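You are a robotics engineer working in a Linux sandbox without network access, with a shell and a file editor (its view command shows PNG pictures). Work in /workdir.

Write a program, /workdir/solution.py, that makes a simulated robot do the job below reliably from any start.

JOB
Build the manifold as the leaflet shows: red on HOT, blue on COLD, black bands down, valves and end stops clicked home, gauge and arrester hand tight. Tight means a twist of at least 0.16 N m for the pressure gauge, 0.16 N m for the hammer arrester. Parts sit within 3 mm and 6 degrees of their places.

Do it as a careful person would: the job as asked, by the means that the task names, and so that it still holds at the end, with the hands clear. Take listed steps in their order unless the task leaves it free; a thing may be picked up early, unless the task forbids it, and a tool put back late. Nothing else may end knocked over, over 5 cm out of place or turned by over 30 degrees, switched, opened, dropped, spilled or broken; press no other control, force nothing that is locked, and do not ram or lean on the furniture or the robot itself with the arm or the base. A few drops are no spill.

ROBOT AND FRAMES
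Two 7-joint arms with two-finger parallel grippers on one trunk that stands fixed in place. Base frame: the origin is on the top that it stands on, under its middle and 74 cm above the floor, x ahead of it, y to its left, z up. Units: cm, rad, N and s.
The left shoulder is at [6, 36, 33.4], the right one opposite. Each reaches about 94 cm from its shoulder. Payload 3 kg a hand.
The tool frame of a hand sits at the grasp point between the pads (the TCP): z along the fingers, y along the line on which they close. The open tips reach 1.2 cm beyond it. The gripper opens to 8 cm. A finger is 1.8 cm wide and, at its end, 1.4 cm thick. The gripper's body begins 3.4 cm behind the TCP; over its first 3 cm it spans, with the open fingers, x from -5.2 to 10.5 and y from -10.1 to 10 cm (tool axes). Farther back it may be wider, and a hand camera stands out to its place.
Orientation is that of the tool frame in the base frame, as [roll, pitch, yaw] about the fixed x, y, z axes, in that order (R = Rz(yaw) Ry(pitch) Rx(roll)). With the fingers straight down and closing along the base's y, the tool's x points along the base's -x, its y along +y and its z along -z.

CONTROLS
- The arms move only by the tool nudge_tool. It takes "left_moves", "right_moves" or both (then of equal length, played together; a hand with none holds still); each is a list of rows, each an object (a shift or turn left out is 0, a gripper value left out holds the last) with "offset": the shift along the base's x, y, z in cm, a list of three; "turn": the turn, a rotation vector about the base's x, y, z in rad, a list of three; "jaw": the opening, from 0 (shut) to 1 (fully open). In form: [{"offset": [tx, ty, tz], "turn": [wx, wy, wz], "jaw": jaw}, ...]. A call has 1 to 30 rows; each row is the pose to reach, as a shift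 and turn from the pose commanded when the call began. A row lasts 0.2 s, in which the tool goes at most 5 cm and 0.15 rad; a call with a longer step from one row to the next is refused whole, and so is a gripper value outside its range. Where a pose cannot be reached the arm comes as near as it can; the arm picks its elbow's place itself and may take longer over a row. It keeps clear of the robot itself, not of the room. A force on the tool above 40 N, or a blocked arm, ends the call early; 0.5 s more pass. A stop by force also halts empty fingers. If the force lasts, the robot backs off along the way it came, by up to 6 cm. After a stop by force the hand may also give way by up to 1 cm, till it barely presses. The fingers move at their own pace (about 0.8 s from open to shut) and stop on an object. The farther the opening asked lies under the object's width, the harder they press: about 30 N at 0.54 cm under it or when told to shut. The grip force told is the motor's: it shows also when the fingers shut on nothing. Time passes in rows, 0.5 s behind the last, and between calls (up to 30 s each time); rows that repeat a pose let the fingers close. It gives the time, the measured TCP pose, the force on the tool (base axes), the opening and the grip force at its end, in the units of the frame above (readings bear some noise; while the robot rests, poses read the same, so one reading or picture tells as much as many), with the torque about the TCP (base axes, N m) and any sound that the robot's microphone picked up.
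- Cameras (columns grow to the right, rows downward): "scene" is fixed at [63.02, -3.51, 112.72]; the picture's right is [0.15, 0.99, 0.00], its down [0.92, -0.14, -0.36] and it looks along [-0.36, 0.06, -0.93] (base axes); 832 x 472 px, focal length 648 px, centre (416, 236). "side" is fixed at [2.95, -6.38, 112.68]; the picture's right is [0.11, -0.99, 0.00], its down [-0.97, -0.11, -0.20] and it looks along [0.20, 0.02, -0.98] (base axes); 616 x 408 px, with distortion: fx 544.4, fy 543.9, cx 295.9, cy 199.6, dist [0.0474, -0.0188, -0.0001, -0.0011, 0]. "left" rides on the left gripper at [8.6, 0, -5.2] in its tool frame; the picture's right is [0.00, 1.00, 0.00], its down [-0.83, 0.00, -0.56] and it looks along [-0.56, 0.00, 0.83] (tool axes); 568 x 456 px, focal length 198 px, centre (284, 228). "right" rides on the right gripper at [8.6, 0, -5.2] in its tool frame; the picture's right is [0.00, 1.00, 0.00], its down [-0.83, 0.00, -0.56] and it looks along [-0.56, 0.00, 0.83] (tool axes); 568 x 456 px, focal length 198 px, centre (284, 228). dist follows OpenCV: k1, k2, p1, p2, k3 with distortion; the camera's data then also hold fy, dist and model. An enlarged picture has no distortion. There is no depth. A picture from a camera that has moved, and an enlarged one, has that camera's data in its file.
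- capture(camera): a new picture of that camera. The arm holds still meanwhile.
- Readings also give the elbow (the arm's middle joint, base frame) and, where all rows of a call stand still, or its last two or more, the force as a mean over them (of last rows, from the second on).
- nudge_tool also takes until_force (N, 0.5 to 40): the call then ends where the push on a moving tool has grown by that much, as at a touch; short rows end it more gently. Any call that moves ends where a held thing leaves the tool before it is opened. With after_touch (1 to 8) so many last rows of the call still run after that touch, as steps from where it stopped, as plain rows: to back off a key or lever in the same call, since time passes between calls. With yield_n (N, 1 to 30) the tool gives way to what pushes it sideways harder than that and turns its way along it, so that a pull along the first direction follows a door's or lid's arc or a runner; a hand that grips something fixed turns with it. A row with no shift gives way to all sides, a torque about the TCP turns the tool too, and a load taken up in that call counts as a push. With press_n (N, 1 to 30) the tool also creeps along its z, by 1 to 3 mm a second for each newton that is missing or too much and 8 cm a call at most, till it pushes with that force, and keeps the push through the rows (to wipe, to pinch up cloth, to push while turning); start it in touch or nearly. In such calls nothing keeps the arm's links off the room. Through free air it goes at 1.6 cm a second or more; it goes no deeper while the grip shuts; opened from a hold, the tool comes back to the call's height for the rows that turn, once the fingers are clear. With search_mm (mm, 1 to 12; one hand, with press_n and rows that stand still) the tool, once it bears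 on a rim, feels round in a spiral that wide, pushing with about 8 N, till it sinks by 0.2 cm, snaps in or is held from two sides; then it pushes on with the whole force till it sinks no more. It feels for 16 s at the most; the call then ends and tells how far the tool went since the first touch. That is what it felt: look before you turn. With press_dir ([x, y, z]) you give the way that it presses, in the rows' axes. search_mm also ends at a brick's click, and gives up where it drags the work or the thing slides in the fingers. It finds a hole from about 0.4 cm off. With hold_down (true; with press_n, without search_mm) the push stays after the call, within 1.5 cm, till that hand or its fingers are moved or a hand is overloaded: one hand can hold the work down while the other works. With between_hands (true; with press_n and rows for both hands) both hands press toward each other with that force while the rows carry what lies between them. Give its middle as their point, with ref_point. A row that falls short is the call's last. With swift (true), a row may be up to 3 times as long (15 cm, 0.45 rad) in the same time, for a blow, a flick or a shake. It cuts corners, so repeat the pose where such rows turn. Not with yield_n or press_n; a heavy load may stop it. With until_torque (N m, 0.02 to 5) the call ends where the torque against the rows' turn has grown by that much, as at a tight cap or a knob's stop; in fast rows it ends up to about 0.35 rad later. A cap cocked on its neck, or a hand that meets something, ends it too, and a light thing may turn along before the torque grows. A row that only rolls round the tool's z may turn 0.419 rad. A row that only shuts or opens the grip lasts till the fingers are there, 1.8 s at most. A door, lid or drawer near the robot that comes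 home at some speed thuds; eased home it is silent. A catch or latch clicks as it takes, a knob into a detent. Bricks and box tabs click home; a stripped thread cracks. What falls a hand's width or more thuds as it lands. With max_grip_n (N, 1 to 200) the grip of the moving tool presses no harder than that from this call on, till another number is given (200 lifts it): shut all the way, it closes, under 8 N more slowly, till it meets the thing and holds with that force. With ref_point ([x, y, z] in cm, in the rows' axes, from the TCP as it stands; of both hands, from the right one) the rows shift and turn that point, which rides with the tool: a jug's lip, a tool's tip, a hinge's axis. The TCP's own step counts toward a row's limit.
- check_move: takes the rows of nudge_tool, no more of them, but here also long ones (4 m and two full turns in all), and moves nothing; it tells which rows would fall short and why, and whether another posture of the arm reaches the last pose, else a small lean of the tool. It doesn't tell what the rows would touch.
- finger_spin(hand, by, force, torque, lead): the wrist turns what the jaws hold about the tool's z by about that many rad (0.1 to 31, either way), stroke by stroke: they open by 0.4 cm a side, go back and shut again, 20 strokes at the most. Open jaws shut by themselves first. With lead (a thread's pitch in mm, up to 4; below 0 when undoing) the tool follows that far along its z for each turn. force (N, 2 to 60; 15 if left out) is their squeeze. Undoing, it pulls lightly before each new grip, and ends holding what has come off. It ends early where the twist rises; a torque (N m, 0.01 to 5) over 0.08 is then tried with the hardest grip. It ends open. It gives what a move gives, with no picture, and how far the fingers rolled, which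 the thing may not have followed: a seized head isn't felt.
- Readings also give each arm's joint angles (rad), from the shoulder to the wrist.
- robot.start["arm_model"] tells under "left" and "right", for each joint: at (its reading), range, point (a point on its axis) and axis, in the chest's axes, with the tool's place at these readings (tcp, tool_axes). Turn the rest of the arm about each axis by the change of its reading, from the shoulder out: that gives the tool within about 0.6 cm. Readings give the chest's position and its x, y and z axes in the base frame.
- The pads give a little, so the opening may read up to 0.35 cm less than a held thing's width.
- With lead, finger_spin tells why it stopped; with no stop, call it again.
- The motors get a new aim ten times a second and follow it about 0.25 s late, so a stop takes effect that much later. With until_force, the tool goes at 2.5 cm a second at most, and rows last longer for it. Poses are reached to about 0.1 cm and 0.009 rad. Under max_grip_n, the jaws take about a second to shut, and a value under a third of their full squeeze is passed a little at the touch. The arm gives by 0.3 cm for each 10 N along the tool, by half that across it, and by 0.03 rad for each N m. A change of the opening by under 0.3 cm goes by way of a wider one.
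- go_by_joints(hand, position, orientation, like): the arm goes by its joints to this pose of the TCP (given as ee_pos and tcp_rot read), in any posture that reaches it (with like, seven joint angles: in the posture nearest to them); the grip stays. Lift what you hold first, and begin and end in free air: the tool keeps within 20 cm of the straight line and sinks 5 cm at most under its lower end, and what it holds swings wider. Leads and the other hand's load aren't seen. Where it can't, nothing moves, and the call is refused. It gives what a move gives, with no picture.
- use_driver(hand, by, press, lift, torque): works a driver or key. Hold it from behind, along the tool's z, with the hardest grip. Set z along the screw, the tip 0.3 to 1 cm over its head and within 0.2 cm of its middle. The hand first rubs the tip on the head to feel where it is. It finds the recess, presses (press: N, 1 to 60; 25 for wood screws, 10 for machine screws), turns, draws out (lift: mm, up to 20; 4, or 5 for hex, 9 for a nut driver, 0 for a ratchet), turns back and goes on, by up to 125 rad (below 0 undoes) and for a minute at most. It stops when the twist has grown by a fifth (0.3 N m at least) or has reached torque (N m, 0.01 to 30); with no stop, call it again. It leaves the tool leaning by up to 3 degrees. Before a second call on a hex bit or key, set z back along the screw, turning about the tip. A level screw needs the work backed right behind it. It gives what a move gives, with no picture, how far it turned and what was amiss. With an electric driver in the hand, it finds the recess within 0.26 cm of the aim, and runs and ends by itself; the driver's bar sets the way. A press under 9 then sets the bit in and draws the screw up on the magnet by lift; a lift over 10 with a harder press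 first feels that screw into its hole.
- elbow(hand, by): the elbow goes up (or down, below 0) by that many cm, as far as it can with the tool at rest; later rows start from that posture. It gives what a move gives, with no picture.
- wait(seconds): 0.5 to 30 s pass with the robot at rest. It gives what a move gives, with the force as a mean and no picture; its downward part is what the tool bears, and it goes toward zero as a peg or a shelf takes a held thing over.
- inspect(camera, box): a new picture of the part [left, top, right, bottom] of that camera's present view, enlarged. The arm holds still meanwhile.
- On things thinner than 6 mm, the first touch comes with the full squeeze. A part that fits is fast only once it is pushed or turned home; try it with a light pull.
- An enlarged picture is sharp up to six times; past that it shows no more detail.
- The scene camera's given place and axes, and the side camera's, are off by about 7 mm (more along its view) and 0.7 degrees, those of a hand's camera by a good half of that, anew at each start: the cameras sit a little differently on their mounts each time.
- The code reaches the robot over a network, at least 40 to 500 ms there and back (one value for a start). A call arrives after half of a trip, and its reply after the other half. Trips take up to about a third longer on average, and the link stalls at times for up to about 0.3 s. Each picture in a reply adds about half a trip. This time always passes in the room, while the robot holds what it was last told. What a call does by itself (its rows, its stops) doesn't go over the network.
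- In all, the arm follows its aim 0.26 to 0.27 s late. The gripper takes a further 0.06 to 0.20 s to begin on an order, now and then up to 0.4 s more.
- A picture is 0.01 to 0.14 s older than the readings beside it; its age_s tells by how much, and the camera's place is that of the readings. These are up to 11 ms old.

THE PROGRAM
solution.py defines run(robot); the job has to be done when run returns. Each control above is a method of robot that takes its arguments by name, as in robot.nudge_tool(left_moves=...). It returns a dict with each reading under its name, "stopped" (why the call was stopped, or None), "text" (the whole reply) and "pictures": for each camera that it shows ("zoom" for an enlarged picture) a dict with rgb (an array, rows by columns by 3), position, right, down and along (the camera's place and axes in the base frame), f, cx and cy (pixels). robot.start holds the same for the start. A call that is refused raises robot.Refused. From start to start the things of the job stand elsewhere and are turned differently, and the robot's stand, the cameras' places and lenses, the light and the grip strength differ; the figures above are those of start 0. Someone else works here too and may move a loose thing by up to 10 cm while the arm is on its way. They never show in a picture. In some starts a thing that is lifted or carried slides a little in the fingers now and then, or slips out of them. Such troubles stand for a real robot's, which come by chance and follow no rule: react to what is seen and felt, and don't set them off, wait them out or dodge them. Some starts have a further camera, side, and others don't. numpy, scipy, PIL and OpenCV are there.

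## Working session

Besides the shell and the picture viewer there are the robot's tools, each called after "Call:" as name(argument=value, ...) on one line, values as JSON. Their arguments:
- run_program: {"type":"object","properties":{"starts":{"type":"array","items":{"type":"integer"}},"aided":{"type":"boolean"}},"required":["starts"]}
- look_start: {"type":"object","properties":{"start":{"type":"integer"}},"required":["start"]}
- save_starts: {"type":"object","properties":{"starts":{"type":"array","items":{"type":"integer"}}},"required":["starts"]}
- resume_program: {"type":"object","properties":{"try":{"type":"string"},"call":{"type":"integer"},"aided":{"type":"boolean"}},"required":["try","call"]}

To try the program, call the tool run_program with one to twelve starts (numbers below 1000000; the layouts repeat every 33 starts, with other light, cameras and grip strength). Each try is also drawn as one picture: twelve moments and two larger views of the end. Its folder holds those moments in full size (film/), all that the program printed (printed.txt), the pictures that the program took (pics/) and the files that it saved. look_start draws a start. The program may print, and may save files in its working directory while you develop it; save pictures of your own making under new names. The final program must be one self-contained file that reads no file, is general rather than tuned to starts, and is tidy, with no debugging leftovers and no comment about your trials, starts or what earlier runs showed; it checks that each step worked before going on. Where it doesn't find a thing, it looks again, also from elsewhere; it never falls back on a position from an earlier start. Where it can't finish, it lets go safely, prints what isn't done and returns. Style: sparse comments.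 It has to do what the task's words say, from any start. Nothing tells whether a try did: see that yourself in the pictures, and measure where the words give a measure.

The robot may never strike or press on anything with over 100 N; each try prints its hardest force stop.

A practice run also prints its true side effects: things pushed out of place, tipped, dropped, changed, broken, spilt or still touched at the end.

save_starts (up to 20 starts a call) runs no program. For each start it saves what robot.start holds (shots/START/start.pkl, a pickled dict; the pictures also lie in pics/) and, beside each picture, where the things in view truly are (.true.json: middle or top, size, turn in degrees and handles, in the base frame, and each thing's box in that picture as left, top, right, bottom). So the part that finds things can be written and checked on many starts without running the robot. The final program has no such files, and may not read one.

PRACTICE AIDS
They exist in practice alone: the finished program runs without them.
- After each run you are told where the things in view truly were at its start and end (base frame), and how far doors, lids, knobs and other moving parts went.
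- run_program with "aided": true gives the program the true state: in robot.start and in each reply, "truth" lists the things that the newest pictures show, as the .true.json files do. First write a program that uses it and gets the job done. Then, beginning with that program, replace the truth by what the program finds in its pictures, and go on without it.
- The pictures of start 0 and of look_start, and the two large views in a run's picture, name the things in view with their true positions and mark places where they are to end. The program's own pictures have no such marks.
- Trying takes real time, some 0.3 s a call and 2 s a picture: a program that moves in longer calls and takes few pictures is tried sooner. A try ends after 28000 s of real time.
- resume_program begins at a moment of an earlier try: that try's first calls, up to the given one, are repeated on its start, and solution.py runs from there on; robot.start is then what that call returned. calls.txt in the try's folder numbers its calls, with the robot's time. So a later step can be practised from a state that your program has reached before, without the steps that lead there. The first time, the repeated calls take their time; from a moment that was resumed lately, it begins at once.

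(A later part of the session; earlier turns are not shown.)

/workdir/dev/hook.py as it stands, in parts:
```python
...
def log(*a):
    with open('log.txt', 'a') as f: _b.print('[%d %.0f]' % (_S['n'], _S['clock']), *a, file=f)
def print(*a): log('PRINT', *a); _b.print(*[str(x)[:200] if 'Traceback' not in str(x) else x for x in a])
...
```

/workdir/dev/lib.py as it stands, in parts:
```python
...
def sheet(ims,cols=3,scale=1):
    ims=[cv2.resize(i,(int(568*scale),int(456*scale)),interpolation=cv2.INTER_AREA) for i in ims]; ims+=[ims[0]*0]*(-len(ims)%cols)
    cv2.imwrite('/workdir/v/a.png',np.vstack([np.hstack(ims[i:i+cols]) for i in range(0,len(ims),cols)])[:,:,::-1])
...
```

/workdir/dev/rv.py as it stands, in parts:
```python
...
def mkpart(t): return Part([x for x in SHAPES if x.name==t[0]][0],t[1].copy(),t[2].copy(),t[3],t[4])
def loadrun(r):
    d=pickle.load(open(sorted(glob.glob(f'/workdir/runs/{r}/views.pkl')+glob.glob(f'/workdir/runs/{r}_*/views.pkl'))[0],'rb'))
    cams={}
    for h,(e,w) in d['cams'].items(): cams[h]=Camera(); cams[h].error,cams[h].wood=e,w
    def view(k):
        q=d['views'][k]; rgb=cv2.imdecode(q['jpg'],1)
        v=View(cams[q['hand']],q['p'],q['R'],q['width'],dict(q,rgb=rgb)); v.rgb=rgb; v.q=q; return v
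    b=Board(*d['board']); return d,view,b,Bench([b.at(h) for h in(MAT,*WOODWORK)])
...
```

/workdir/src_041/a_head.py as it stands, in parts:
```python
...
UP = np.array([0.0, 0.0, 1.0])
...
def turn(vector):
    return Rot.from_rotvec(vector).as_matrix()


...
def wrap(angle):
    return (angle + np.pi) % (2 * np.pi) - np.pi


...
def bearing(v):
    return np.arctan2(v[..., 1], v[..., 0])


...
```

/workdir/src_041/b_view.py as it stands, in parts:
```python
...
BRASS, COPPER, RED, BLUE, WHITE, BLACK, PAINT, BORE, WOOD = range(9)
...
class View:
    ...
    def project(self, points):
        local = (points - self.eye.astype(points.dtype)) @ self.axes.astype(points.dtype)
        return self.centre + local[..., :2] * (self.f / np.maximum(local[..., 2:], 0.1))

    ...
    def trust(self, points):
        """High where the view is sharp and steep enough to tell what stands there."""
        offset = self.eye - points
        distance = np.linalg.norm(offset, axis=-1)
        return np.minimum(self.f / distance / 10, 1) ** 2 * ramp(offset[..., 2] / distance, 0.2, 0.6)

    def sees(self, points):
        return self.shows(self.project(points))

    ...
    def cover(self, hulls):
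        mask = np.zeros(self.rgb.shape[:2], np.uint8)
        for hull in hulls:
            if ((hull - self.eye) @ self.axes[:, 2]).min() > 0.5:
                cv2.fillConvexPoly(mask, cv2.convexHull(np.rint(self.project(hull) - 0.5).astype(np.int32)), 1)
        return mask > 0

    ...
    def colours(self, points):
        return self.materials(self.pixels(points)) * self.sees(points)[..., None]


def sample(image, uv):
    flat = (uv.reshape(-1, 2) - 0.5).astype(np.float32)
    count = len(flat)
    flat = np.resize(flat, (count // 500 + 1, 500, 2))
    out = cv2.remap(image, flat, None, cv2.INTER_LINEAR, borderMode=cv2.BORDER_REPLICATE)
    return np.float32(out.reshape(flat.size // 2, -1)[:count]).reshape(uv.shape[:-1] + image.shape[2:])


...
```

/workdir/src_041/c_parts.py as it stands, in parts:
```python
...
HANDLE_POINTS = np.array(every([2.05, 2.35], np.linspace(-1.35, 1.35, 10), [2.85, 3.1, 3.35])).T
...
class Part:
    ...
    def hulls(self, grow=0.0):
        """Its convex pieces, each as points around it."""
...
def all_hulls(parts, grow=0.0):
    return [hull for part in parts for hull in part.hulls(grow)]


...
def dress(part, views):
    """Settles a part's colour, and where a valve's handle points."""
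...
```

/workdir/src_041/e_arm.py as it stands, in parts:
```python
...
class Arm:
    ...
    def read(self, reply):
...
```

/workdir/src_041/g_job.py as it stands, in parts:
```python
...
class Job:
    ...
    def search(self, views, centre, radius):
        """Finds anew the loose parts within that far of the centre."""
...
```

```bash
cd /workdir && cat src/b_view.py && cat dev/lib.py && ls runs | tail -60 | tr '\n' ' '
```

```text
# ---------------------------------------------------------------- pictures

LENS_PLACE = np.array([8.6, 0.0, -5.15])
LENS_AXES = frame([-0.563, 0.0, 0.8265], [0.0, 1.0, 0.0])
BRASS, COPPER, RED, BLUE, WHITE, BLACK, PAINT, BORE, WOOD = range(9)


def ramp(x, low, high):
    return np.clip((x - low) / (high - low), 0, 1)


def chroma(rgb):
    log = np.log(np.float32(rgb) + 12)
    return log[..., :2] - log[..., 1:]


def hand_boxes(width, grow=0.0):
    """The gripper in its tool frame: the fingers, the palm, and then what lies behind the camera."""
    half = width / 2
    finger = [box([-0.9, half, -0.8], [0.9, half + 1.4, 1.2], grow), box([-1.05, half, -3.6], [1.05, half + 2.6, -0.8], grow)]
    return [*finger, *(piece * [1, -1, 1] for piece in finger), box([-2.0, -10.3, -5.5], [2.0, 10.3, -3.5], grow),
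            box([-3.1, -10.3, -12], [3.1, 10.3, -5.5], grow), box([-5.3, -1.6, -8.5], [10.8, 1.6, -3.4], grow),
            box([-4.0, -9.5, -17], [4.0, 9.5, -12], grow), box([-4.5, -4.5, -26], [4.5, 4.5, -12], grow)]


class Camera:
    """A hand camera: the error of its mount and the colour that it gives bare wood."""

    def __init__(self):
        self.error = np.zeros(6)
        self.wood = np.zeros(2)

    def place(self, p, R, error=None):
        error = self.error if error is None else error
        return p + R @ (LENS_PLACE + LENS_AXES @ error[:3]), R @ LENS_AXES @ turn(error[3:])


class View:
    def __init__(self, camera, p, R, width, picture):
        self.camera, self.p, self.R = camera, p, R
        self.f, self.centre = float(picture["f"]), np.float32([picture["cx"], picture["cy"]])
        self.rgb = cv2.GaussianBlur(np.ascontiguousarray(picture["rgb"], np.uint8), (0, 0), 0.6)
        self.settle()
        self.blind = self.cover([p + hull @ R.T for hull in hand_boxes(width, 0.12)[:5]])

    def settle(self):
        self.eye, self.axes = self.camera.place(self.p, self.R)

    @cached_property
    def light(self):
        """How bright wood is in this picture."""
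        pixels = self.rgb[::6, ::6].reshape(-1, 3)
        off = np.linalg.norm(chroma(pixels) - self.camera.wood, axis=1)
        return float(np.median(pixels[off <= max(0.12, np.quantile(off, 0.05)), 1]))

    def materials(self, rgb):
        """How far each pixel looks like brass, copper, red, blue, white, black, or none of them."""
        a, b = np.moveaxis(chroma(rgb) - np.float32(self.camera.wood), -1, 0)
        light = np.log((np.float32(rgb[..., 1]) + 12) / (self.light + 12))
        red, blue = ramp(a - 2 * np.maximum(b, 0), 0.25, 0.45), ramp(-b, 0.27, 0.42)
        brass = ramp(b, 0.1, 0.27) * ramp(b - a, -0.05, 0.1)
        copper = ramp(a, 0.13, 0.25) * ramp(a - b, -0.05, 0.08) * (1 - red)
        white = ramp(-a - b, 0.1, 0.24) * ramp(light, -0.25, 0.1) * (1 - blue)
        black = ramp(-light - 1.2 * (a + b), 0.4, 0.8) * ramp(-light, 0.1, 0.3) * (1 - blue)
        classes = [brass, copper, red, blue, white, black]
        return np.stack(classes + [np.maximum(1 - sum(classes), 0)], -1)

    def project(self, points):
        local = (points - self.eye.astype(points.dtype)) @ self.axes.astype(points.dtype)
        return self.centre + local[..., :2] * (self.f / np.maximum(local[..., 2:], 0.1))

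    def onto(self, uv, z):
        """Where the line of sight through a pixel comes down to that height."""
        ray = self.axes @ np.r_[uv - self.centre, self.f]
        return self.eye + ray * (z - self.eye[2]) / ray[2]

    def trust(self, points):
        """High where the view is sharp and steep enough to tell what stands there."""
        offset = self.eye - points
        distance = np.linalg.norm(offset, axis=-1)
        return np.minimum(self.f / distance / 10, 1) ** 2 * ramp(offset[..., 2] / distance, 0.2, 0.6)

    def sees(self, points):
        return self.shows(self.project(points))

    def cells(self, uv):
        return uv[..., 0].astype(int).clip(0, self.rgb.shape[1] - 1), uv[..., 1].astype(int).clip(0, self.rgb.shape[0] - 1)

    def shows(self, uv):
        """Inside the picture and clear of the hand itself."""
        u, v = self.cells(uv)
        return (u > 0) & (v > 0) & (u < self.rgb.shape[1] - 1) & (v < self.rgb.shape[0] - 1) & ~self.blind[v, u]

    def cover(self, hulls):
        mask = np.zeros(self.rgb.shape[:2], np.uint8)
        for hull in hulls:
            if ((hull - self.eye) @ self.axes[:, 2]).min() > 0.5:
                cv2.fillConvexPoly(mask, cv2.convexHull(np.rint(self.project(hull) - 0.5).astype(np.int32)), 1)
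        return mask > 0

    def pixels(self, points):
        return sample(self.rgb, self.project(points))

    def colours(self, points):
        return self.materials(self.pixels(points)) * self.sees(points)[..., None]


def sample(image, uv):
    flat = (uv.reshape(-1, 2) - 0.5).astype(np.float32)
    count = len(flat)
    flat = np.resize(flat, (count // 500 + 1, 500, 2))
    out = cv2.remap(image, flat, None, cv2.INTER_LINEAR, borderMode=cv2.BORDER_REPLICATE)
    return np.float32(out.reshape(flat.size // 2, -1)[:count]).reshape(uv.shape[:-1] + image.shape[2:])


def plane(low, high, step, z):
    x, y = np.meshgrid(np.arange(low[0], high[0], step), np.arange(low[1], high[1], step), indexing="ij")
    return np.stack([x, y, np.full_like(x, z)], -1)


def ring(inner, outer, step):
    x = np.arange(-int(outer / step), int(outer / step) + 1) * step
    r = np.hypot(*np.meshgrid(x, x))
    kernel = ((r >= inner) & (r <= outer)).astype(np.float32)
    return kernel / kernel.sum()


import glob,pickle,time,sys,os
for _f in sorted(glob.glob('/workdir/src/[a-y]_*.py')): exec(compile(open(_f).read(),_f,'exec'))
np.set_printoptions(precision=3,suppress=True,linewidth=170)
def load(s,cal=True):
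    d=pickle.load(open(glob.glob(f'/workdir/runs/02[01]_start{s}/survey.pkl')[0],'rb'))
    cams={h:Camera() for h in('left','right')}; c=None
    if cal:
        c=pickle.load(open(f'/workdir/dev/cal{s}.pkl','rb'))
        for h in cams: cams[h].error,cams[h].wood=c[h]
    vs=[]
    for q in d['views']:
        v=View(cams[q['hand']],q['p'],q['R'],8,q); v.tag=q['tag']; v.hand=q['hand']; vs.append(v)
    return d,cams,vs,(Board(c['board'][0]*[1,1,0],c['board'][1]) if cal else None)
ST=[0,1,3,4,6,8,11,12,14,18,19,21,22,23]
def draw(v,hulls,im=None,c=(0,255,0)):
    im=v.rgb.copy() if im is None else im
    cs,_=cv2.findContours(v.cover(hulls).astype(np.uint8),cv2.RETR_LIST,cv2.CHAIN_APPROX_NONE); cv2.drawContours(im,cs,-1,c,1)
    return im
def sheet(ims,cols=3,scale=1):
    ims=[cv2.resize(i,(int(568*scale),int(456*scale)),interpolation=cv2.INTER_AREA) for i in ims]; ims+=[ims[0]*0]*(-len(ims)%cols)
    cv2.imwrite('/workdir/v/a.png',np.vstack([np.hstack(ims[i:i+cols]) for i in range(0,len(ims),cols)])[:,:,::-1])
class FakeRobot:
    start=pickle.load(open('/workdir/shots/0/start.pkl','rb'))
def parts_of(s): return [Part([x for x in SHAPES if x.name==n][0],p,R,c,m) for n,p,R,c,m in pickle.load(open(f'/workdir/dev/parts{s}.pkl','rb'))]
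def yl(R): return round(float(wrap(bearing(R[:,1])-np.pi/2)),2),round(float(np.arcsin(R[2,0])),2)
032_start1 033_start0 033_start1 033_start11 033_start12 033_start18 033_start2 033_start3 033_start4 033_start5 033_start6 033_start7 034_start7 035_start18 036_start2 036_start4 037_start10 037_start13 037_start14 037_start17 037_start18 037_start19 037_start20 037_start21 037_start6 037_start7 037_start8 037_start9 038_start12 038_start15 038_start16 038_start25 038_start27 038_start8 039_start12 039_start15 039_start16 039_start25 039_start27 039_start8 040_start12 040_start15 040_start30 040_start8 041_start10 041_start17 041_start18 041_start21 041_start22 041_start23 041_start24 041_start26 041_start28 041_start29 041_start31 041_start8 042_start21 042_start23 042_start54 042_start56 
```

```bash
cd /workdir && cat > dev/t_dress.py <<'E'
exec(open('/workdir/dev/rv.py').read())
def dress2(part, views, others=()):
    rolls = part.R @ turn(np.outer(np.arange(0, 2 * np.pi, 0.01), UP))
    points = part.p + HANDLE_POINTS @ rolls.transpose(0, 2, 1)
    seen=0
    for view in views:
        mask=view.cover([part.hulls(0.15)[2], *others]).view(np.uint8)
        seen=seen+view.trust(part.middle)*view.colours(points)[..., RED:BLUE + 1]*(1-sample(mask,view.project(points)))[...,None]
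    seen = ndi.gaussian_filter1d(seen.mean(1), 8, axis=0, mode="wrap")/sum(v.trust(part.middle) for v in views)
    roll, colour = np.unravel_index(seen.argmax(), seen.shape)
    return wrap(roll*.01), RED+colour, seen.max(), seen[0,part.colour-RED]
for r in sorted(glob.glob('/workdir/runs/041_*')+glob.glob('/workdir/runs/037_*')):
    n=os.path.basename(r); d,view,b,ground=loadrun(n); out=[]
    for k,q in enumerate(d['views']):
        for note in q['notes']:
            if note[0]=='confirm' and note[1][0]=='valve':
                p=mkpart(note[1]); v=view(k)
                o=dress(p,[v]); a0=wrap(np.arctan2(o.R[:,0]@p.R[:,1],o.R[:,0]@p.R[:,0]))
                a,c,m,m0=dress2(p,[v])
                if abs(a)>.2 or abs(a0)>.2 or c!=p.colour: out.append('v%d old%.1f new%.1f %s %.2f/%.2f'%(k,a0,a,c==p.colour,m,m0))
    print(n,'; '.join(out),flush=True)
E
timeout 550 python3 dev/t_dress.py
```

```text
037_start10 v40 old-0.7 new-0.7 True 0.13/0.08; v56 old-0.2 new-0.2 True 0.16/0.11
037_start13 v56 old-2.6 new-0.6 True 0.05/0.02; v60 old-0.4 new-0.4 True 0.24/0.15
037_start14 v37 old-0.4 new-0.4 True 0.50/0.48; v38 old-0.4 new-0.4 True 0.32/0.23; v53 old-0.0 new0.7 True 0.40/0.32; v61 old-2.8 new-1.0 True 0.12/0.10
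037_start17 
037_start18 
037_start19 v39 old1.0 new1.0 True 0.05/0.04
037_start20 
037_start21 v39 old-0.0 new0.2 True 0.50/0.45; v54 old-1.0 new-0.0 True 0.26/0.26
037_start6 
037_start7 
037_start8 v41 old-2.6 new-0.8 True 0.09/0.05; v54 old-0.7 new-0.1 True 0.51/0.50; v59 old-0.7 new-0.1 True 0.48/0.45
037_start9 v58 old0.5 new0.5 True 0.22/0.15
041_start10 v39 old-0.7 new-0.7 True 0.13/0.07; v51 old-0.4 new-0.4 True 0.16/0.09
041_start17 
041_start18 v75 old2.7 new2.7 True 0.94/0.00; v76 old2.7 new2.7 True 0.91/0.00; v82 old3.0 new0.0 True 0.06/0.06; v83 old-3.0 new1.1 True 0.01/0.01; v94 old2.6 new0.8 True 0.31/0.28; v95 old2.9 new0.7 True 0.13/0.07; v106 old-2.8 new-0.8 True 0.22/0.18; v107 old-2.6 new-0.9 True 0.19/0.13
041_start21 v64 old-2.0 new0.0 True 0.33/0.33
041_start22 v38 old-2.7 new-0.5 True 0.07/0.06
041_start23 v39 old0.0 new-0.6 True 0.38/0.36; v43 old0.5 new0.5 True 0.10/0.06; v62 old-2.4 new-0.7 True 0.12/0.06
041_start24 v39 old-0.5 new-0.5 True 0.18/0.13
041_start26 v44 old-0.0 new-0.5 True 0.48/0.36; v47 old2.9 new2.9 True 0.89/0.00; v48 old2.9 new2.9 True 0.75/0.00; v54 old0.6 new0.6 True 0.39/0.36; v55 old2.8 new0.7 True 0.05/0.03; v66 old-3.1 new0.0 True 0.08/0.08; v67 old-2.8 new0.0 True 0.00/0.00; v78 old-0.4 new-0.4 True 0.50/0.47; v79 old-2.1 new-0.4 True 0.22/0.15; v99 old-0.9 new-0.9 True 0.09/0.08
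041_start28 v39 old3.0 new-1.0 True 0.05/0.03; v50 old-0.0 new0.8 True 0.37/0.29
041_start29 
041_start31 
041_start8 v39 old-2.7 new-0.8 True 0.07/0.04
```

```bash
cd /workdir && cat > dev/t_dress2.py <<'E'
exec(open('/workdir/dev/t_dress.py').read().split('for r in sorted')[0])
for r in sorted(glob.glob('/workdir/runs/041_*')+glob.glob('/workdir/runs/037_*')):
    n=os.path.basename(r); d,view,b,ground=loadrun(n); out=[]
    vs=[view(0)]+[view(k) for k in range(1,23)]
    for t in d['first']:
        if t[0]=='valve':
            p=mkpart(t)
            trust = np.array([v.trust(p.middle) * v.sees(p.middle) for v in vs])
            use=[vs[k] for k in np.argsort(-trust)[:5] if trust[k] > 0.15 * trust.max()]
            a,c,m,m0=dress2(p,use)
            if abs(a)>.15 or c!=p.colour or m<.45: out.append('%s new%.1f %s %.2f/%.2f'%(p.p.round(0),a,c==p.colour,m,m0))
    print(n,'; '.join(out),flush=True)
E
timeout 550 python3 dev/t_dress2.py
```

```text
037_start10 
037_start13 [36. 38.  1.] new0.0 True 0.36/0.36
037_start14 
037_start17 
037_start18 
037_start19 
037_start20 
037_start21 [38. 34.  1.] new0.0 True 0.40/0.40
037_start6 
037_start7 
037_start8 
037_start9 
041_start10 
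041_start17 [35. 37.  1.] new-0.0 True 0.45/0.45; [24. 39.  1.] new-0.0 True 0.45/0.45
041_start18 
041_start21 [38. 34.  1.] new0.0 True 0.45/0.45
041_start22 
041_start23 
041_start24 [31. 26.  1.] new-0.0 True 0.44/0.43
041_start26 
041_start28 [38. 40.  1.] new-0.0 True 0.41/0.41
041_start29 
041_start31 
041_start8 
```

```bash
cd /workdir && cat > dev/t_dress3.py <<'E'
exec(open('/workdir/dev/t_dress.py').read().split('for r in sorted')[0])
ims=[]
for n,k in (('041_start26',47),('041_start18',75)):
    d,view,b,ground=loadrun(n)
    c=mkpart(d['views'][k]['notes'][0][1]); print('confirm',c.p,bearing(c.R[:,0]))
    vs=[view(k) for k in range(0,23)]
    for t in d['first']:
        p=mkpart(t)
        if t[0]=='valve' and np.linalg.norm(p.p-c.p)<1:
            print('first',p.p,bearing(p.R[:,0]))
            trust = np.array([v.trust(p.middle) * v.sees(p.middle) for v in vs])
            for j in np.argsort(-trust)[:4]:
                v=vs[j]; print(j,round(trust[j],2),np.round(dress2(p,[v]),2))
                im=v.rgb.copy()
                for u in v.project(p.p+HANDLE_POINTS@p.R.T): cv2.circle(im,(int(u[0]),int(u[1])),0,(0,255,0),-1)
                u=v.project(p.middle).astype(int); im=cv2.getRectSubPix(im,(142,114),(float(u[0]),float(u[1]))); ims.append(im)
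sheet(ims,4,.5)
E
timeout 550 python3 dev/t_dress3.py; grep -n "search" runs/041_start26/log.txt runs/041_start18/log.txt | cut -c1-260
```

```text
confirm [28.885 38.993  0.903] 0.2703547338325943
first [28.93  39.021  0.9  ] -3.1196862268022922
22 1.0 [-0.02  2.    0.73  0.73]
21 0.84 [0.   2.   0.85 0.85]
20 0.51 [0. 2. 0. 0.]
6 0.13 [-0.09  2.    0.41  0.39]
confirm [23.982 31.995  0.899] 0.4203210542963341
first [23.992 32.03   0.9  ] -3.129681194183962
21 1.0 [0.   3.   0.89 0.89]
22 0.93 [-0.01  3.    0.92  0.92]
20 0.5 [0. 2. 0. 0.]
4 0.21 [0.13 3.   0.74 0.7 ]
runs/041_start26/log.txt:5:[114 138] search 37.50,-1.48,0.00 60 views 0 23 [1, 1, 6, 6, 6] missing []
runs/041_start26/log.txt:34:[294 690] search 42.14,36.50,2.00 14 views 36 3 [0, 0, 6, 6, 6] rval(39.30,24.01,0.90 m0.75) bval(36.43,31.96,0.90 m0.85) rval(41.96,36.62,0.90 m0.82) bval(33.62,39.86,0.90 m0.80) rval(28.92,39.02,0.90 m0.83) missing []
runs/041_start26/log.txt:113:[840 1367] search 15.50,-1.99,2.00 14 views 115 3 [0, 0, 0, 6, 6] rris(17.02,-4.79,0.61 ax -0.51,0.86,0.01 m1.00) missing []
runs/041_start18/log.txt:2:[116 156] search 32.51,-1.49,0.00 60 views 0 23 [1, 1, 6, 6, 6] arr(51.17,38.24,1.37 ax 1.00,-0.04,-0.04 m0.91) end(15.45,-21.58,1.10 ax -1.00,-0.05,0.01 m0.68) missing []
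runs/041_start18/log.txt:44:[385 874] search 31.54,25.08,2.00 14 views 49 3 [0, 0, 6, 6, 6] bval(23.92,24.98,0.90 m0.83) bval(23.97,31.99,0.90 m0.87) rval(31.71,24.84,0.90 m0.85) bval(31.53,31.99,0.90 m0.87) rval(31.51,39.00,0.90 m0.86) missing []
runs/041_start18/log.txt:152:[1142 1906] search 36.80,6.14,2.00 14 views 147 3 [0, 0, 0, 0, 6] end(39.88,1.13,2.80 m0.62) missing []
runs/041_start18/log.txt:163:[1238 2042] search 26.08,-41.19,2.00 14 views 158 3 [0, 0, 0, 0, 4] end(29.75,-32.03,0.90 m0.86) end(22.49,-33.38,0.90 m0.81) missing []
runs/041_start18/log.txt:201:[1479 2388] search 32.51,-1.49,0.00 60 views 179 12 [0, 0, 0, 0, 1] missing []
runs/041_start18/log.txt:206:[1550 2476] search 32.51,-1.49,0.00 60 views 194 12 [0, 0, 0, 0, 1] missing []
runs/041_start18/log.txt:208:[1620 2571] search 32.51,-1.49,0.00 60 views 209 12 [0, 0, 0, 0, 1] missing []
```

View /workdir/v/a.png

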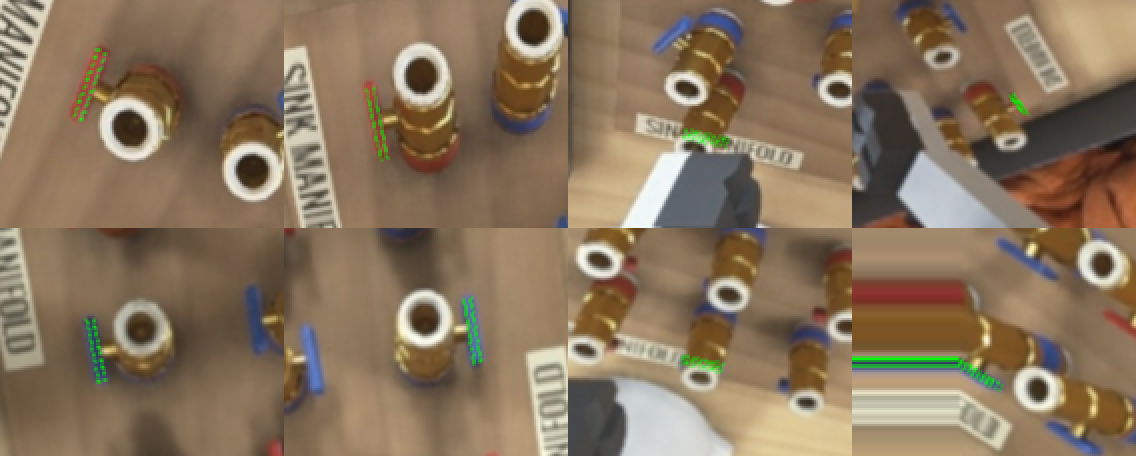

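```bash
cd /workdir && cat > dev/t_dress4.py <<'E'
exec(open('/workdir/dev/t_dress.py').read().split('for r in sorted')[0])
for n,k in (('041_start26',36),('041_start18',49)):
    d,view,b,ground=loadrun(n)
    vs=[view(j) for j in range(k,k+3)]; print([v.eye.round(0) for v in vs])
    ps=[mkpart(t) for t in d['first'] if t[0]=='valve']
    for p in ps:
        o=dress(p,vs)
        print(p.p.round(0),'old %.2f'%wrap(bearing(o.R[:,0])-bearing(p.R[:,0])),np.round(dress2(p,vs),2),np.round(dress2(p,vs,all_hulls([q for q in ps if q is not p],.1)),2))
E
timeout 550 python3 dev/t_dress4.py; sed -n 24,36p runs/041_start26/log.txt | cut -c1-200; sed -n 36,45p runs/041_start18/log.txt | cut -c1-200
```

```text
[array([47., 49., 34.]), array([30., 39., 30.]), array([53., 30., 37.])]
[39. 24.  1.] old -0.00 [0.   2.   0.45 0.45] [0.   2.   0.45 0.45]
[34. 40.  1.] old 0.00 [0.02 3.   0.75 0.75] [0.02 3.   0.75 0.75]
[36. 32.  1.] old 0.00 [0.02 3.   0.64 0.64] [0.02 3.   0.64 0.64]
[42. 37.  1.] old -0.05 [-0.03  2.    0.53  0.53] [-0.03  2.    0.53  0.53]
[29. 39.  1.] old -2.91 [-0.71  2.    0.11  0.1 ] [-0.71  2.    0.11  0.1 ]
[29. 25.  1.] old -0.10 [-0.1   3.    0.52  0.5 ] [-0.1   3.    0.52  0.5 ]
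[array([37., 42., 33.]), array([37., 42., 33.]), array([48., 28., 33.])]
[31. 25.  1.] old 0.00 [0.   2.   0.44 0.44] [0.   2.   0.44 0.44]
[31. 32.  1.] old 0.01 [0.01 3.   0.66 0.66] [0.01 3.   0.66 0.66]
[31. 39.  1.] old 0.01 [0.01 2.   0.7  0.7 ] [0.01 2.   0.7  0.7 ]
[24. 25.  1.] old -0.16 [-0.16  3.    0.4   0.38] [-0.16  3.    0.4   0.38]
[24. 32.  1.] old -2.74 [-0.    3.    0.35  0.35] [-0.    3.    0.35  0.35]
[24. 39.  1.] old 0.03 [0.03 2.   0.25 0.25] [0.03 2.   0.25 0.25]
[225 467]   insert arrester on HOT True -0.03,0.00,0.60
[233 618]   stopped: the twist at the wrist rose to the torque asked for
[249 638]   tight True 41.78,13.11,14.53 0.09,0.11,0.09,0.11,0.16,0.13,0.20,0.19,0.19,0.24,0.24,0.00
[264 654]   track 0.04,0.11,0.00 0.0179
[264 654] inspect v33 gauge on COLD True d -0.01,-0.01,0.00 r 0.13,-0.50,-0.00 m0.98
[264 654] inspect v33 arrester on HOT True d 0.16,0.01,-0.04 r 0.28,-3.29,-0.00 m0.80
[266 657] GRASP left rval(42.04,36.61,0.90 m0.75) y-0.26 l0.00 cost 0.4 open 3.7
[278 672]   held rval(0.03,0.00,5.39 ax -0.00,-0.00,-1.00 m0.83) w 2.29
[279 675]   stopped: stopped in row 5 (left hand): the held thing left the tool; the commanded pose is now the measured one
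[279 675] PRINT valve 1 on HOT: the valve slipped out of the fingers
[294 690] search 42.14,36.50,2.00 14 views 36 3 [0, 0, 6, 6, 6] rval(39.30,24.01,0.90 m0.75) bval(36.43,31.96,0.90 m0.85) rval(41.96,36.62,0.90 m0.82) bval(33.62,39.86,0.90 m0.80) rval(28.92,39.02,0.9
[296 694] GRASP left rval(41.96,36.62,0.90 m0.82) y-0.26 l0.00 cost 0.4 open 3.7
[307 708]   held rval(0.09,0.00,5.46 ax -0.00,-0.00,-1.00 m0.83) w 2.3
[329 806]   stopped: the twist at the wrist rose to the torque asked for
[344 825]   tight True 36.70,13.30,14.38 0.18,0.20,0.17,0.19,0.23,0.22,0.23,0.25,0.19,0.27,0.24,-0.01
[354 839]   joints left 0.38,-0.35,0.83,2.46,-0.12,1.20,-0.90 23.91,1.09,28.05 y-2.10 l0.45 roll -0.10
[359 843] inspect v46 gauge on COLD True d 0.01,0.03,-0.00 r -0.47,-0.21,0.00 m0.97
[359 843] inspect v46 arrester on HOT True d -0.02,0.01,0.04 r -0.24,-0.24,-0.00 m0.79
[361 846] GRASP left rval(31.49,25.04,0.90 m0.78) y-1.40 l0.45 cost 1.6 open 3.7
[371 860]   held rval(-2.47,-0.00,5.15 ax 0.43,0.00,-0.90 m0.92) w 2.28
[372 862] PRINT valve 1 on HOT: the valve slipped out of the fingers
[385 874] search 31.54,25.08,2.00 14 views 49 3 [0, 0, 6, 6, 6] bval(23.92,24.98,0.90 m0.83) bval(23.97,31.99,0.90 m0.87) rval(31.71,24.84,0.90 m0.85) bval(31.53,31.99,0.90 m0.87) rval(31.51,39.00,0.9
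[387 879] GRASP left rval(31.71,24.84,0.90 m0.85) y-1.31 l0.45 cost 1.6 open 3.7
```

```bash
cd /workdir && python3 - <<'E'
import glob,re,numpy as np
for f in sorted(glob.glob('runs/03[3-9]_*/log.txt')+glob.glob('runs/04*/log.txt')):
    last='';out=[];g=0
    for l in open(f):
        if 'GRASP' in l: last=l.split()[4][:4]; g+=1
        m=re.search(r'hold v(\d+) (\w+) d (\S+) (\S+) m(\S+)',l)
        if m:
            d=np.array(eval(m[3]))
            if np.linalg.norm(d)>.45 or m[2]=='False': out.append('%s#%d:%.1f(m%s)'%(last,g,np.linalg.norm(d),m[5]))
        if 'slipped' in l: out.append('%s#%d:OUT%s'%(last,g,l.split()[0][1:]))
        if 'held' in l and 'w ' in l: h=l.split()[0][1:]
        if 'slipped' in l: out[-1]=out[-1].split('OUT')[0]+'OUT+%d'%(int(l.split()[0][1:])-int(h))
    if out: print(f.split('/')[1],*out)
E
```

```text
033_start0 bval#6:OUT+3
033_start1 end(#21:0.6(m1.00)
033_start12 bris#14:1.6(m0.97)
033_start18 rris#13:0.9(m0.97) end(#24:OUT+0
033_start2 bval#6:OUT+0 end(#19:OUT+1
033_start5 end(#20:OUT+1
033_start7 arr(#2:0.0(m0.76) arr(#2:0.0(m0.76) arr(#4:OUT+0 bval#17:OUT+0 bval#24:OUT+0 bval#26:OUT+1 bval#29:OUT+1
036_start2 arr(#2:OUT+0
037_start10 rval#6:1.7(m0.64) rval#6:0.6(m0.59) end(#33:OUT+18
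037_start18 arr(#6:OUT+0
037_start20 bval#7:OUT+0 bval#8:OUT+1
037_start6 rval#6:OUT+1 bval#9:OUT+1 bval#11:0.6(m0.83) end(#18:OUT+0
037_start7 rval#5:OUT+1
037_start8 rval#5:0.5(m0.69)
038_start12 rval#1:OUT+0
039_start12 rval#2:OUT+0
041_start10 rval#5:1.1(m0.71) rval#5:0.6(m0.66) bval#9:0.5(m0.67)
041_start18 rval#6:OUT+1 rris#17:1.7(m0.93) end(#22:OUT+5
041_start21 rval#6:OUT+0
041_start24 rris#11:1.7(m0.94) end(#18:OUT+0 end(#20:2.0(m0.93) end(#23:0.0(m0.83) end(#24:OUT+1
041_start26 rval#3:OUT+0 rris#13:1.9(m0.57) rris#13:0.9(m0.47)
041_start28 bval#7:0.5(m0.87)
041_start29 rval#5:OUT+0 end(#18:0.5(m0.95)
041_start31 bris#13:1.5(m0.52)
```

```bash
cd /workdir && cat dev/t_probe3.py dev/x_probe.py; timeout 200 python3 dev/t_probe3.py | tail -30
```

```text
exec(open('/workdir/dev/rv.py').read())
rows,out=pickle.load(open('/workdir/dev/probe.pkl','rb')); np.set_printoptions(precision=2,suppress=True,linewidth=170)
W=[]
for w,az,psi,t,lat,h,p,R,s in rows:
    q=hand_points(w)@R.T+p-[6,-36,0]; W.append(q[np.argsort(np.hypot(q[:,0],q[:,1])-np.interp(q[:,2],*FOOT))[:120]])
W=np.array(W); Z=[2.6,3.3,4.3,6,9,11,14]
def mg(x):
    return (np.hypot(W[...,0]-x[0],W[...,1]-x[1])-np.interp(W[...,2],Z,x[2:9])).min(1)
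x0=np.array([0,.5,7.8,9.3,10,10.3,9.7,8.4,8.2])
for fix in (1,0):
    f=least_squares(lambda x:np.r_[mg(x),.3*(x-x0),100*fix*x[0]],x0,loss='soft_l1',f_scale=.2); m=mg(f.x); print(f.x,np.percentile(m,[1,5,25,50,75,95,99]))
k=np.argsort(-m)[:60:5]; print(np.c_[out[k,:6],m[k]])
for lo in np.arange(-4,4)*.2:
    print('%.1f'%lo,*['%5.2f %5.2f %5.2f |'%tuple(np.percentile(m[(out[:,2]>=lo)&(out[:,2]<lo+.2)&(out[:,3]>=t0)&(out[:,3]<t0+.1)],[5,50,95])) for t0 in (.7,.8,.9,1.)])
def run(robot):
    import re, pickle
    job = Job(robot); arm = job.arms[1]; job.park(job.arms[0])
    job.go(np.array([34., -36, 27]), tool(0, .8), arm=arm)
    seed = int(robot.start['pictures']['right']['rgb'].sum()) % 99991; rng = np.random.default_rng(seed); out = []
    for w in (3.6, 5.8, 8.0):
        arm.jaws(w)
        for i in range(130):
            az, psi, t, lat, h = rng.uniform([-.3, -.8, .7, -3, 1.6], [.3, .8, 1.1, 3, 4])
            R = tool(az + psi, t); c = arm.shoulder * [1, 1, 0] + heading(az) * 11.3 + UP * h + lat * R[:, 1]
            f = unit(R[:, 2] * [1, 1, 0]); a, b = c - 9 * f, c + 5 * f
            r = robot.check_move(right_moves=arm.rows([(a + UP * 10 - 4 * f, R), (a, R), (b, R)]))
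            txt = ' '.join(str(v) for k, v in r.items() if 'short' in k)
            out.append((w, az, psi, t, lat, h, a, b, R, txt))
    pickle.dump(out, open('probe.pkl', 'wb'))
    _b.print(out[0][-1])
[ 0.    0.62  8.27 10.18 10.25  9.88  9.82  8.37  8.29] [-0.45 -0.23 -0.08 -0.    0.07  0.21  0.33]
[0.6  0.6  7.74 9.63 9.7  9.17 9.93 7.77 7.7 ] [-0.44 -0.19 -0.07 -0.    0.07  0.21  0.33]
[[ 3.6  -0.21  0.73  0.7  -1.32  3.57  0.66]
 [ 8.    0.16  0.42  1.01 -2.33  2.95  0.37]
 [ 5.8   0.1  -0.52  0.71  2.92  2.19  0.34]
 [ 3.6   0.15  0.51  0.83 -2.59  2.58  0.33]
 [ 5.8  -0.1   0.06  1.04  2.24  2.94  0.3 ]
 [ 3.6  -0.04 -0.43  0.98  2.45  3.04  0.28]
 [ 5.8   0.21  0.64  1.08 -1.97  2.57  0.27]
 [ 5.8  -0.02 -0.63  0.78  2.1   2.91  0.26]
 [ 3.6  -0.22  0.72  0.82 -0.73  2.04  0.26]
 [ 3.6  -0.26 -0.71  1.   -0.49  2.51  0.25]
 [ 3.6  -0.22  0.35  0.73 -2.84  3.62  0.24]
 [ 8.    0.2  -0.55  0.72  0.72  3.25  0.23]]
-0.8 -0.16  0.09  0.34 | -0.36  0.02  0.17 | -0.40 -0.03  0.19 | -0.32 -0.03  0.22 |
-0.6 -0.15  0.04  0.25 | -0.14 -0.01  0.17 | -0.28 -0.04  0.19 | -0.40 -0.01  0.19 |
-0.4 -0.15  0.01  0.17 | -0.09 -0.02  0.11 | -0.09 -0.01  0.14 | -0.15 -0.00  0.19 |
-0.2 -0.13 -0.02  0.09 | -0.13 -0.00  0.09 | -0.14 -0.00  0.13 | -0.14 -0.01  0.21 |
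0.0 -0.14 -0.02  0.07 | -0.12 -0.02  0.07 | -0.13  0.01  0.13 | -0.17  0.01  0.20 |
0.2 -0.16 -0.01  0.15 | -0.13 -0.03  0.18 | -0.12 -0.03  0.12 | -0.16 -0.01  0.17 |
0.4 -0.16  0.04  0.25 | -0.14 -0.02  0.25 | -0.38 -0.04  0.15 | -0.17 -0.00  0.16 |
0.6 -0.27  0.06  0.36 | -0.39  0.07  0.25 | -0.35  0.03  0.27 | -0.37  0.04  0.21 |
```

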